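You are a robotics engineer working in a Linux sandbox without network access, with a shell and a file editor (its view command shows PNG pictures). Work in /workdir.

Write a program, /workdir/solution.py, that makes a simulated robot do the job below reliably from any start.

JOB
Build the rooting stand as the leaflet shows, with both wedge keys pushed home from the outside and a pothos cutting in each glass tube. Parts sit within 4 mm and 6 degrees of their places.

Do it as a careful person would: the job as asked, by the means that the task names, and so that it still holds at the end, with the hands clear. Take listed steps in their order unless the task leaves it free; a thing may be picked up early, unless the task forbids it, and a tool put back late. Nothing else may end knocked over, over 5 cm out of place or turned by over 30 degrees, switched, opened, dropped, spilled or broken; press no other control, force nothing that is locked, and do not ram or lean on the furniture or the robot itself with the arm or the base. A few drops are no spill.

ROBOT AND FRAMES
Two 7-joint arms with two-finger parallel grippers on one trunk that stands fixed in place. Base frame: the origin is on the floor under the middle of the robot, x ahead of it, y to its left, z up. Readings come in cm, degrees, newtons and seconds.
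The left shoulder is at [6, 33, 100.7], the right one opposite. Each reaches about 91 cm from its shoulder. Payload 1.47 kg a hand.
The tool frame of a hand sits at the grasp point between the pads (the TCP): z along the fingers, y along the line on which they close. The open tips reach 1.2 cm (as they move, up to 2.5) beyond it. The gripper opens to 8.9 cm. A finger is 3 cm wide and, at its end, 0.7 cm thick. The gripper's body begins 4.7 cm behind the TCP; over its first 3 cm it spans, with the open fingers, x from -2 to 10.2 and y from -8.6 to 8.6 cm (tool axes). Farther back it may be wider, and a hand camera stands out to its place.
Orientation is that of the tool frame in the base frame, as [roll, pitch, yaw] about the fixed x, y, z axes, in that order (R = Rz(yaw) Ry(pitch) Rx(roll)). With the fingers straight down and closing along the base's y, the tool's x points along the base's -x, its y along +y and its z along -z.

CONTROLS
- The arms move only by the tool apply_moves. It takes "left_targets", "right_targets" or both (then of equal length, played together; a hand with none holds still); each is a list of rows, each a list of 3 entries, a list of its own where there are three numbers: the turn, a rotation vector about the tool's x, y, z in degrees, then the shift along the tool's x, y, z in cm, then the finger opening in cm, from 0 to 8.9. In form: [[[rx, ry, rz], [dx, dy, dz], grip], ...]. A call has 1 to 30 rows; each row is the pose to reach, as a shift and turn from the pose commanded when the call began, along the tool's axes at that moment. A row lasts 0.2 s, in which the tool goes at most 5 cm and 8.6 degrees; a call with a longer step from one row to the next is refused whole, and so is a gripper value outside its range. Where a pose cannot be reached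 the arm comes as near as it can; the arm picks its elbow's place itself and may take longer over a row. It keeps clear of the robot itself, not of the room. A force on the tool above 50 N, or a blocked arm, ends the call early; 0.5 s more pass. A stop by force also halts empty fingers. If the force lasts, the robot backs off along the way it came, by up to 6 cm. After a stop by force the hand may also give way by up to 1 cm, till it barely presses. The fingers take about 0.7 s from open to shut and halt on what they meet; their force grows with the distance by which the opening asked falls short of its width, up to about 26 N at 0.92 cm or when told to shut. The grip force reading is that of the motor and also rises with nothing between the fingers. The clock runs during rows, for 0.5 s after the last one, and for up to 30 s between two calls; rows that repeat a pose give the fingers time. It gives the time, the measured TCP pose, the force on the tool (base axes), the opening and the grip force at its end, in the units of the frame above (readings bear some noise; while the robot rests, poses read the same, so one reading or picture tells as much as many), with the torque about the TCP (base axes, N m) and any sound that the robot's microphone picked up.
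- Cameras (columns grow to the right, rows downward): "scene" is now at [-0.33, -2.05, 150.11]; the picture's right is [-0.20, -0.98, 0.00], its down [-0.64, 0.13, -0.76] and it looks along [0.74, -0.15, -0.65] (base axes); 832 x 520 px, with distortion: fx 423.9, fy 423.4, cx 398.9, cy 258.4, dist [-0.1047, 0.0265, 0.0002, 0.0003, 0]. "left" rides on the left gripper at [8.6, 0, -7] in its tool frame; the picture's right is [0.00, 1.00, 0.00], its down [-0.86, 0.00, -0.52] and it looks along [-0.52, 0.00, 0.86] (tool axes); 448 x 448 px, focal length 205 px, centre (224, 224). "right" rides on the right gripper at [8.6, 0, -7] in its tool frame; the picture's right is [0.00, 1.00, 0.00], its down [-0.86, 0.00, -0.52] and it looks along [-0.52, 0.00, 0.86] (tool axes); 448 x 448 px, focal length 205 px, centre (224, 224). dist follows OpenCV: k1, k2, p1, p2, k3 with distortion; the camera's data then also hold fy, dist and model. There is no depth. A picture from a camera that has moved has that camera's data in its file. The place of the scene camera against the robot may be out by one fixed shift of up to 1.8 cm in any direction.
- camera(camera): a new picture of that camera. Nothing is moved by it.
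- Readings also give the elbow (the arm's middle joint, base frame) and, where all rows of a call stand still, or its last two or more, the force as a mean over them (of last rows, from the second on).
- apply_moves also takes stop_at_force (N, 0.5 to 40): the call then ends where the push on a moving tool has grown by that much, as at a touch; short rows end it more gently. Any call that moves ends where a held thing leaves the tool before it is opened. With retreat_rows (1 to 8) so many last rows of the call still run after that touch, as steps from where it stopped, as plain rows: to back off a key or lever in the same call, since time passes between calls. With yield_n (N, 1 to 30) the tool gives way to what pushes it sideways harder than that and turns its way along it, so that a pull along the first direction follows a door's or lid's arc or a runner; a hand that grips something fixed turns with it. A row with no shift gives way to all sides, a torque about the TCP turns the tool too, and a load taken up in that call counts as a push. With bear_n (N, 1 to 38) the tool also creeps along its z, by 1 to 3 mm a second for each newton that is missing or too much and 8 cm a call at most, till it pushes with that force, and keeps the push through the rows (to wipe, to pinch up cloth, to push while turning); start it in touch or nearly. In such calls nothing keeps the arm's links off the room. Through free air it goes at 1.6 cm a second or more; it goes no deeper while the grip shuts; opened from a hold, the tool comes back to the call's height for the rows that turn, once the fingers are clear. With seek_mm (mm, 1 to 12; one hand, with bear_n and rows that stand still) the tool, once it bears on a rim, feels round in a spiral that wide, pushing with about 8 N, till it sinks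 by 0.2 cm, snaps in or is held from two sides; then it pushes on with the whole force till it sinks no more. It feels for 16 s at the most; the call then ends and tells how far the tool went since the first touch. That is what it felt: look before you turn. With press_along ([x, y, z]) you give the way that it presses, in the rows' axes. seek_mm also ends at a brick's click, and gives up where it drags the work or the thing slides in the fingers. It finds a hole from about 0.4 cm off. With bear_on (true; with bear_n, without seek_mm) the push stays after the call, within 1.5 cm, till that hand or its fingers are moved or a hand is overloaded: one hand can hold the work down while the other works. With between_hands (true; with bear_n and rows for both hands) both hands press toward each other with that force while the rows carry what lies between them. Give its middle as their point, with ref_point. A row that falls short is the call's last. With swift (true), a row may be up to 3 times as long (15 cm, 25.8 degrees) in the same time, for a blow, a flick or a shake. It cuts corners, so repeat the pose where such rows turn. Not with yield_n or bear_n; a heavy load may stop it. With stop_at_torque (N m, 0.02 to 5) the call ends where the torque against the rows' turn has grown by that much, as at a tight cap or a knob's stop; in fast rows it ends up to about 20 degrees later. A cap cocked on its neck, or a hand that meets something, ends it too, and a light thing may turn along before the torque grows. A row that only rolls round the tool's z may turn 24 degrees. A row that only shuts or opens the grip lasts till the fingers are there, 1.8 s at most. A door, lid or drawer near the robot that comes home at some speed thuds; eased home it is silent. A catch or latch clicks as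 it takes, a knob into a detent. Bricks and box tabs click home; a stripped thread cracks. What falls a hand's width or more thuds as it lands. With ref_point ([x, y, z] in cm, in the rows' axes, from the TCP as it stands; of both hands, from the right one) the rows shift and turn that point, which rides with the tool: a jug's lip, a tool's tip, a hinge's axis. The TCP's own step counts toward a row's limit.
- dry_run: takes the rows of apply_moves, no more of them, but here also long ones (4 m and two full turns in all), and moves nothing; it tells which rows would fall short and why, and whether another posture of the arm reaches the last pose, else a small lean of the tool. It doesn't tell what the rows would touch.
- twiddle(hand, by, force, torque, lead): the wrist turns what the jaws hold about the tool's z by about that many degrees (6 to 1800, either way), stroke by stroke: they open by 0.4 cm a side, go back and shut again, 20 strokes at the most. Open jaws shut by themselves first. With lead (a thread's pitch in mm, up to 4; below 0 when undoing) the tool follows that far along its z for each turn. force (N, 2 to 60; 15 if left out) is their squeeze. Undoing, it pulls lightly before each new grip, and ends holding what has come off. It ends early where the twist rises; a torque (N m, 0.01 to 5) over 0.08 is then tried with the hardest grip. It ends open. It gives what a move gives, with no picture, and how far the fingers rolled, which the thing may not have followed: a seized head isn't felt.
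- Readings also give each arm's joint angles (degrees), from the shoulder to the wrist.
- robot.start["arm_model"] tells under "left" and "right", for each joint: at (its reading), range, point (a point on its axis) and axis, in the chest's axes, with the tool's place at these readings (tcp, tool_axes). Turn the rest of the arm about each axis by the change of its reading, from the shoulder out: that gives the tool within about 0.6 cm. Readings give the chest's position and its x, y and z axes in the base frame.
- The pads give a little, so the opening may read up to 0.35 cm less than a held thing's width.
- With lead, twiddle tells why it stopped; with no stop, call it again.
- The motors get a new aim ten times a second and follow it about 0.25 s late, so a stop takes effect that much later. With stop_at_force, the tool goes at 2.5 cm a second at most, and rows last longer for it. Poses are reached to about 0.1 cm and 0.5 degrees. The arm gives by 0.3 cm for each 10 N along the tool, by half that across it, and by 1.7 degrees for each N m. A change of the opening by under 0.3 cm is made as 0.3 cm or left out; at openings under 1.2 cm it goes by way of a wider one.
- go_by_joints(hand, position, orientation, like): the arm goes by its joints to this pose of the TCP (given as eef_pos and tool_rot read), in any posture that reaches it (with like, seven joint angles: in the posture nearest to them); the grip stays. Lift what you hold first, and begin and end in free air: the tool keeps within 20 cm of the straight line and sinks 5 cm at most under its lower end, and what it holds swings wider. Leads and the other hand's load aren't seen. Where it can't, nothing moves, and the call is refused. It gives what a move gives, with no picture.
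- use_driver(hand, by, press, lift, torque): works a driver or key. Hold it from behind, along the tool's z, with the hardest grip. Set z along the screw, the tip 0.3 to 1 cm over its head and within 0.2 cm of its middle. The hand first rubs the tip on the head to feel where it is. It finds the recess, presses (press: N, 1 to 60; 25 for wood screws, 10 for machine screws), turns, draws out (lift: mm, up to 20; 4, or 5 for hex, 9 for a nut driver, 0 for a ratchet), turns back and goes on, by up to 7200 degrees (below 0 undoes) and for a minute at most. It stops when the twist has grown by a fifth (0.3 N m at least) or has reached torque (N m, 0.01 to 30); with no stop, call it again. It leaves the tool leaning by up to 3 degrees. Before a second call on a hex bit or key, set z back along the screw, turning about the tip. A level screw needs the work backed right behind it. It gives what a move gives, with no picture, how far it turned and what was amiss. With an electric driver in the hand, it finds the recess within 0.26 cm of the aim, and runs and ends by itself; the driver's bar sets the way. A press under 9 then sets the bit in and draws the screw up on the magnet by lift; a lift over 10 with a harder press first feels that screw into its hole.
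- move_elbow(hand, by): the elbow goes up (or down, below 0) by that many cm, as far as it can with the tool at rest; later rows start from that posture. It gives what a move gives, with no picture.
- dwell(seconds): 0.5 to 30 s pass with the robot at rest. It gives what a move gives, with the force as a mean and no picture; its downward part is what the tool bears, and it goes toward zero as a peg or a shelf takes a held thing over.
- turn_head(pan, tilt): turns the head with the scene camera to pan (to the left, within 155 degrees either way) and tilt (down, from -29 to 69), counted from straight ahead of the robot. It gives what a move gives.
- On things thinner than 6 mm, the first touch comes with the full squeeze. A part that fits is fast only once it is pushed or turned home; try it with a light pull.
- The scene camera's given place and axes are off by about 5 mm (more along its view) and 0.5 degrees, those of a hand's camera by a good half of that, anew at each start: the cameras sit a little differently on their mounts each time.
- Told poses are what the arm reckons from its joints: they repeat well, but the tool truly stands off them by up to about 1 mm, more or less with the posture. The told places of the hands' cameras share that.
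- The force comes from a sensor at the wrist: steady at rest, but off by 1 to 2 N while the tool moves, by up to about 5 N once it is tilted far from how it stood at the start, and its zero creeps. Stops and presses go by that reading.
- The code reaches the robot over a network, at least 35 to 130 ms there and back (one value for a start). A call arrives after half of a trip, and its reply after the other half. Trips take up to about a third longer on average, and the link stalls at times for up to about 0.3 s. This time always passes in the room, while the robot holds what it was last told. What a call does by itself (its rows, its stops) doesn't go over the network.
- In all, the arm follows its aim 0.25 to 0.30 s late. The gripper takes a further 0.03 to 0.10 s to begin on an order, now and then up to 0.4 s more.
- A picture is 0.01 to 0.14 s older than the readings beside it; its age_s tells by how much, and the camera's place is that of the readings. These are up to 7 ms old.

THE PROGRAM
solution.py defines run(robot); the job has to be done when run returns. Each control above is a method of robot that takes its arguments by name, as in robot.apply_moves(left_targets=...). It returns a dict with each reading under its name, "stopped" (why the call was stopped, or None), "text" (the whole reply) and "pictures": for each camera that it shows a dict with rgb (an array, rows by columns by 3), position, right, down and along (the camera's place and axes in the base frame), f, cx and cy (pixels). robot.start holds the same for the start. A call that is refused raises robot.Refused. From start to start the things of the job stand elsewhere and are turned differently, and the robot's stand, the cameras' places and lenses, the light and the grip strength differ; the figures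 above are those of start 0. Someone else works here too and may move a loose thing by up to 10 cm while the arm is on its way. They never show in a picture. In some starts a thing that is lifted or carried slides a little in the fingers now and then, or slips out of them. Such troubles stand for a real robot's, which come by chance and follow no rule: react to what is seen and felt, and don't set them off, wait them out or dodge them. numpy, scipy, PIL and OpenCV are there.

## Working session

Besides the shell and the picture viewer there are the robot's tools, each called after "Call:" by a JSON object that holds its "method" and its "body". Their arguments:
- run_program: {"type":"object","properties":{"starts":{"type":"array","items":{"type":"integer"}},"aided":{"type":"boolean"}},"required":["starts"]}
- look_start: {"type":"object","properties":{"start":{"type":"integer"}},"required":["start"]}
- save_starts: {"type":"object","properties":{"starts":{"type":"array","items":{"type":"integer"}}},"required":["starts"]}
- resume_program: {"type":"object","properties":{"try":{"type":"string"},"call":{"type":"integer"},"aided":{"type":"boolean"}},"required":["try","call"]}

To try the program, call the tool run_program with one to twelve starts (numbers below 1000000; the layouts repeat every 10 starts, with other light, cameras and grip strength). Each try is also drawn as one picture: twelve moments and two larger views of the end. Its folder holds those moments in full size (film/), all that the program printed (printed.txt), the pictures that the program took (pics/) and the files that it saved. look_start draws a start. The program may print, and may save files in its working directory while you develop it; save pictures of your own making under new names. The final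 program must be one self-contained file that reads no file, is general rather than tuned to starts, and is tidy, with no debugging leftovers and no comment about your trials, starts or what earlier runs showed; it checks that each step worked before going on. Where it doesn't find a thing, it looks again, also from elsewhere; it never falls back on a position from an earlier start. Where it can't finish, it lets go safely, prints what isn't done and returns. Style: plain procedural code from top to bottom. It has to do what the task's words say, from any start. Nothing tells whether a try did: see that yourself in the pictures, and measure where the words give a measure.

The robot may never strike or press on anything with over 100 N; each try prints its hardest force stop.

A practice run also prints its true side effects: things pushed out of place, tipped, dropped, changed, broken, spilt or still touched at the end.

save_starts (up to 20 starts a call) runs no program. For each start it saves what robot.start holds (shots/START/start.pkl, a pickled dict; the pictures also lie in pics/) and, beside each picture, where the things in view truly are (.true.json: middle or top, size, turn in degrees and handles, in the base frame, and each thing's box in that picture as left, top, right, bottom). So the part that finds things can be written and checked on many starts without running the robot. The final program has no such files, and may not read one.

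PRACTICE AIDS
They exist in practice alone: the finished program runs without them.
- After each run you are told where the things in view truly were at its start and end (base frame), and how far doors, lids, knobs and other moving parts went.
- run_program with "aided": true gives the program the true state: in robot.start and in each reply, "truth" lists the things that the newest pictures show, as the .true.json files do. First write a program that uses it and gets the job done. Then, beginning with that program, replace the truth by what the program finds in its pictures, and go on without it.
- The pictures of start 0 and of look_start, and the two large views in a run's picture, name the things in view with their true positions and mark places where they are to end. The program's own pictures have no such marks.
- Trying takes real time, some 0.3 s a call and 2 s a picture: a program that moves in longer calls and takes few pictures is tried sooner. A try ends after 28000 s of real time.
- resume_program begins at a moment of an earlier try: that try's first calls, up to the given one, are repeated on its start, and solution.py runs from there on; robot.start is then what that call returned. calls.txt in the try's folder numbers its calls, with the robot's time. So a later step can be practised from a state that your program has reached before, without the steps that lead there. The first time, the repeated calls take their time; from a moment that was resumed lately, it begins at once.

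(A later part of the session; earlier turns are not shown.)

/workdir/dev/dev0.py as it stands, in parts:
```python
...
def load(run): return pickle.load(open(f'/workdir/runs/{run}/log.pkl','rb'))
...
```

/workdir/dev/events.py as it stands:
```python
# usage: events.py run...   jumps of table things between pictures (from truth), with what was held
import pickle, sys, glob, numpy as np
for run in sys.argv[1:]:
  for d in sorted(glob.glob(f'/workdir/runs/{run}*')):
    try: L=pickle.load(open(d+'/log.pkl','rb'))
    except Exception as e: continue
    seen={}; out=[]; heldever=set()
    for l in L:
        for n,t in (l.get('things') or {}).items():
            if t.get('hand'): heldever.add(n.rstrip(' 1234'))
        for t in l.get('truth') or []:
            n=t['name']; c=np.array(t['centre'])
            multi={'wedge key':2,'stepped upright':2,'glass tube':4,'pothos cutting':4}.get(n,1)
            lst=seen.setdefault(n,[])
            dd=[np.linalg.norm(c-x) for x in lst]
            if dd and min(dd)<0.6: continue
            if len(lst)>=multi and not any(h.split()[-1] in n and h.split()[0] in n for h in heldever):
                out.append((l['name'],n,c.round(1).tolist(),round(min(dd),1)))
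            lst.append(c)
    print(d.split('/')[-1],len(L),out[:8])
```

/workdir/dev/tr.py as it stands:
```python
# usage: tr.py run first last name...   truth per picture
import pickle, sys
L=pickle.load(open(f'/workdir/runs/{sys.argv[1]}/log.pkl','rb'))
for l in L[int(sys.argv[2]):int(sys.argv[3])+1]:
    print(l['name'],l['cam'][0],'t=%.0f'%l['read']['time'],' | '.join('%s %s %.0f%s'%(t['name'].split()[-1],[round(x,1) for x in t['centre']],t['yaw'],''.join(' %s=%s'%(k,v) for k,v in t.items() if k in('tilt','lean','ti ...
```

```bash
cd /workdir && grep -n "pic left 02\|held\|option\|TROUBLE\|there" runs/014_start42/dbg.txt | cut -c1-200 | head -60; python3 -c "
import pickle
L=pickle.load(open('/workdir/runs/014_start42/log.pkl','rb'))
for t in L[8]['truth']: print(t)
"
```

```text
30:   option wide rail left az -90 tilt 10 worth 0.20 cost 0.10
35:   there? wide rail 0.92 0.92 279 1 [-0.02  0.02  0.07] 0.03
40:   there? wide rail 0.94 0.94 243 1 [-0.01  0.03  0.05] 0.02
44:   held wide rail [0.96 0.90 0.88 0.21 0.26 0.11 0.09 0.11] 269 [-0.01 -0.03 -0.01] [-0.00 0.01 0.04]
47:   held wide rail [0.95 0.89 0.87 0.21 0.25 0.10 0.13 0.12] 269 [-0.00 -0.00 -0.00] [0.02 0.01 -0.00]
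53:   there? wide rail 0.92 0.92 281 1 [-0.01 -0.02 -0.01] 0.03
54:   option long rail left az 0 tilt 45 worth 1.15 cost 0.05
59:   there? long rail 0.94 0.94 201 1 [-0.04 -0.02  0.06] 0.01
64:   there? long rail 0.94 0.94 107 1 [-0.05  0.02  0.02] -0.12
68:   held long rail [0.93 0.85 0.83 0.24 0.24 0.22 0.23 0.14] 135 [0.02 0.01 -0.06] [-0.01 -0.02 -0.12]
71:   held long rail [0.93 0.85 0.82 0.23 0.27 0.19 0.09 0.18] 135 [0.00 -0.00 0.00] [0.00 -0.00 -0.01]
77:   there? long rail 0.97 0.97 201 1 [0.03 0.   0.11] 0.03
78:   option upright 1 left az -0 tilt 40 worth 0.71 cost 0.40
83:   there? upright 1 0.83 0.82 51 1 [ 0.02  0.01 -0.02] 0.14
88:   there? upright 1 0.69 0.56 45 1 [-0.07 -0.03 -0.05] -0.30
91:#76  110.2 pic left 020
92:   held upright 1 [0.63 0.54 0.48 0.43 0.56 0.59 0.59 0.45] 35 [-0.08 0.07 -0.12] [0.09 -0.02 -0.02]
94:#78  115.0 pic left 021
95:   there? base 0.46 0.23 186 17 [ 0.11 -1.32 -0.  ] 0.75
105:TROUBLE the upright 1 could not be carried to its place
107:TROUBLE the upright 1 could not be carried to its place
109:TROUBLE the upright 1 could not be carried to its place
111:TROUBLE the upright 1 could not be carried to its place
113:TROUBLE the upright 1 could not be carried to its place
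{'name': 'stand base', 'centre': [70.3, 4.9, 75.2], 'size': [28.0, 9.2, 2.4], 'yaw': -99.0, 'tilt': 0, 'foot_top_z': [74.0, 76.4]}
{'name': 'stepped upright', 'centre': [71.3, 33.9, 81.7], 'size': [1.2, 5.2, 14.9], 'yaw': -91.0, 'tilt': 0, 'foot_top_z': [74.3, 89.2]}
{'name': 'wedge key', 'centre': [56.8, 27.0, 75.2], 'size': [4.0, 1.2, 2.4], 'yaw': -78.0, 'tilt': 0, 'foot_top_z': [74.0, 76.4]}
{'name': 'stepped upright', 'centre': [71.2, 28.3, 81.7], 'size': [1.2, 5.2, 14.9], 'yaw': -91.0, 'tilt': 0, 'foot_top_z': [74.3, 89.2]}
{'name': 'wedge key', 'centre': [64.6, 35.8, 75.2], 'size': [4.0, 1.2, 2.4], 'yaw': 91.0, 'tilt': 0, 'foot_top_z': [74.0, 76.4]}
{'name': 'wide rail', 'centre': [55.0, 8.4, 74.7], 'size': [27.0, 5.6, 1.3], 'yaw': -90.0, 'tilt': 0, 'foot_top_z': [74.0, 75.3]}
{'name': 'long rail', 'centre': [81.0, 4.0, 74.7], 'size': [31.2, 4.6, 1.3], 'yaw': -90.0, 'tilt': 0, 'foot_top_z': [74.0, 75.3]}
{'name': 'glass tube', 'centre': [55.8, -18.5, 81.3], 'size': [2.7, 2.7, 13.5], 'yaw': -77.0, 'tilt': 0, 'foot_top_z': [74.6, 88.1]}
{'name': 'pothos cutting', 'centre': [58.7, -26.3, 82.4], 'size': [3.7, 3.2, 13.2], 'yaw': -27.0, 'tilt': 0, 'foot_top_z': [75.8, 89.0]}
{'name': 'glass tube', 'centre': [61.1, -17.3, 81.3], 'size': [2.7, 2.7, 13.5], 'yaw': -77.0, 'tilt': 0, 'foot_top_z': [74.6, 88.1]}
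{'name': 'pothos cutting', 'centre': [64.0, -27.0, 82.4], 'size': [3.7, 3.2, 13.2], 'yaw': 13.0, 'tilt': 0, 'foot_top_z': [75.8, 89.0]}
{'name': 'glass tube', 'centre': [66.3, -16.0, 81.3], 'size': [2.7, 2.7, 13.5], 'yaw': -77.0, 'tilt': 0, 'foot_top_z': [74.6, 88.1]}
{'name': 'pothos cutting', 'centre': [69.4, -27.7, 82.4], 'size': [3.7, 3.2, 13.2], 'yaw': -12.0, 'tilt': 0, 'foot_top_z': [75.8, 89.0]}
{'name': 'glass tube', 'centre': [71.6, -14.7, 81.3], 'size': [2.7, 2.7, 13.5], 'yaw': -77.0, 'tilt': 0, 'foot_top_z': [74.6, 88.1]}
{'name': 'pothos cutting', 'centre': [74.7, -28.4, 82.4], 'size': [3.7, 3.2, 13.2], 'yaw': 3.0, 'tilt': 0, 'foot_top_z': [75.8, 89.0]}
{'name': 'slotted block', 'centre': [71.2, 31.1, 74.9], 'size': [11.0, 8.0, 1.8], 'yaw': -91.0, 'tilt': 0, 'foot_top_z': [74.0, 75.8]}
```

```bash
cd /workdir && cp -r src src_v1 && grep -h "there?" runs/01[34]*/dbg.txt | awk '{n=$2; if($3 !~ /\./) i=4; else i=3; s[n]=s[n]" "$(i+1)} END{for(n in s) print n, s[n]}' | python3 -c "
import sys,numpy as np
for l in sys.stdin:
    n,*v=l.split(); v=np.array(v,float); print(n,len(v),np.percentile(v,[0,5,25,50]).round(2))
"; for r in 013_start40 014_start47 014_start49; do grep -B1 "      end" runs/$r/dbg.txt | grep -v '^--' | paste - - | awk '{s=($0 ~ /stopped in row/)?"STOP":"free"; match($0,/end [a-z]+ [a-z0-9]+ [^]]*\]/); printf "%s %s; ", s, substr($0,RSTART+4,RLENGTH-4)}'; echo; done; python3 dev/events.py 014; python3 dev/tr.py 014_start48 8 16 long
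```

```text
key 46 [0.67 0.74 0.78 0.82]
base 202 [0.23 0.58 0.69 0.74]
upright 147 [0.   0.03 0.09 0.14]
cutting 68 [0.36 0.4  0.54 0.65]
long 62 [0.1  0.89 0.93 0.94]
tube 68 [0.34 0.4  0.6  0.74]
wide 46 [0.12 0.87 0.91 0.92]
STOP upright 1 [-0.12 0.03 0.02]; STOP upright 2 [0.07 -0.02 -0.05]; STOP wide rail [-0.01 -0.02 0.10]; STOP long rail [0.03 -0.04 0.15]; free key 2 [1.10 -0.01 -0.02]; free key 1 [1.08 0.04 -0.03]; free tube 1 [-0.03 0.01 1.30]; free tube 2 [0.00 -0.03 0.79]; free tube 3 [0.00 -0.03 0.77]; free tube 4 [0.00 0.01 1.31]; STOP cutting 1 [0.03 0.01 -0.26]; STOP cutting 2 [0.03 0.03 -0.29]; STOP cutting 3 [0.05 0.00 -0.31]; STOP cutting 4 [0.01 -0.00 -0.15]; 
STOP upright 1 [-0.03 -0.05 0.16]; STOP upright 2 [0.03 -0.05 -0.08]; STOP wide rail [0.05 -0.03 0.09]; STOP long rail [0.02 -0.03 0.16]; free key 2 0 [1.09 -0.04 -0.00]; free key 1 0 [1.12 0.01 -0.02]; free tube 1 [0.01 -0.03 1.29]; free tube 2 [0.01 -0.03 0.70]; free tube 3 [0.05 -0.01 0.77]; free tube 4 [0.01 -0.08 1.27]; STOP cutting 1 [-0.00 -0.00 -0.34]; STOP cutting 2 [0.00 -0.02 -0.30]; STOP cutting 3 [0.06 -0.01 -0.27]; STOP cutting 4 [0.06 -0.02 -0.23]; 
STOP upright 1 [0.05 -0.02 0.00]; STOP upright 2 [-0.01 -0.03 -0.08]; STOP wide rail [0.08 -0.03 0.06]; STOP long rail [0.04 -0.00 0.16]; free key 2 0 [1.02 0.02 -0.03]; free key 1 0 [1.12 0.00 -0.04]; free tube 1 [0.06 -0.01 1.18]; free tube 2 [0.00 0.00 0.77]; free tube 3 [0.04 -0.01 0.71]; free tube 4 [0.00 0.07 1.34]; STOP cutting 1 [0.04 0.06 -0.28]; STOP cutting 2 [0.03 0.01 -0.33]; STOP cutting 3 [0.06 0.00 -0.31]; STOP cutting 4 [0.03 0.03 -0.21]; 
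014_start42 25 [('021', 'stand base', [70.3, 3.0, 75.2], np.float64(1.9))]
014_start46 72 [('013', 'stand base', [70.6, 2.6, 75.2], np.float64(4.7)), ('013', 'stepped upright', [71.8, 27.8, 81.7], np.float64(1.4)), ('019', 'stepped upright', [72.1, 32.6, 81.7], np.float64(0.8)), ('019', 'stepped upright', [72.7, 28.7, 81.8], np.float64(1.3)), ('019', 'slotted block', [72.3, 29.8, 74.9], np.float64(0.8)), ('025', 'stepped upright', [73.1, 29.2, 81.9], np.float64(0.6)), ('027', 'stepped upright', [72.6, 33.1, 81.7], np.float64(0.7)), ('027', 'slotted block', [72.8, 30.3, 74.9], np.float64(0.7))]
014_start47 95 []
014_start48 76 [('014', 'long rail', [84.2, 7.6, 74.7], np.float64(5.5)), ('019', 'stepped upright', [73.4, 30.8, 81.7], np.float64(1.4)), ('025', 'stepped upright', [74.0, 35.6, 81.7], np.float64(0.9)), ('025', 'stepped upright', [74.4, 31.7, 81.8], np.float64(1.3)), ('025', 'slotted block', [74.0, 32.8, 74.9], np.float64(0.8)), ('031', 'stepped upright', [74.5, 36.0, 81.7], np.float64(0.6)), ('031', 'stepped upright', [75.0, 32.2, 81.8], np.float64(0.8)), ('031', 'slotted block', [74.5, 33.3, 74.9], np.float64(0.7))]
014_start49 99 []
014_start51 100 []
014_start54 104 [('027', 'wide rail', [58.3, -2.1, 74.7], np.float64(8.7))]
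008 l t=55 rail [80.7, 3.3, 74.7] -89 tilt=0
009 l t=59 rail [80.7, 3.3, 74.7] -89 tilt=0
010 l t=62 rail [80.7, 3.3, 74.7] -89 tilt=0
011 l t=64 rail [80.7, 3.3, 74.7] -89 tilt=0
012 l t=69 rail [80.7, 3.3, 74.7] -89 tilt=0
013 l t=76 rail [80.7, 3.3, 74.7] -89 tilt=0
014 l t=80 rail [84.2, 7.6, 74.7] -89 tilt=0
015 l t=83 rail [84.2, 7.6, 74.7] -89 tilt=0
016 l t=90 rail [84.2, 7.6, 74.7] -89 tilt=0
```

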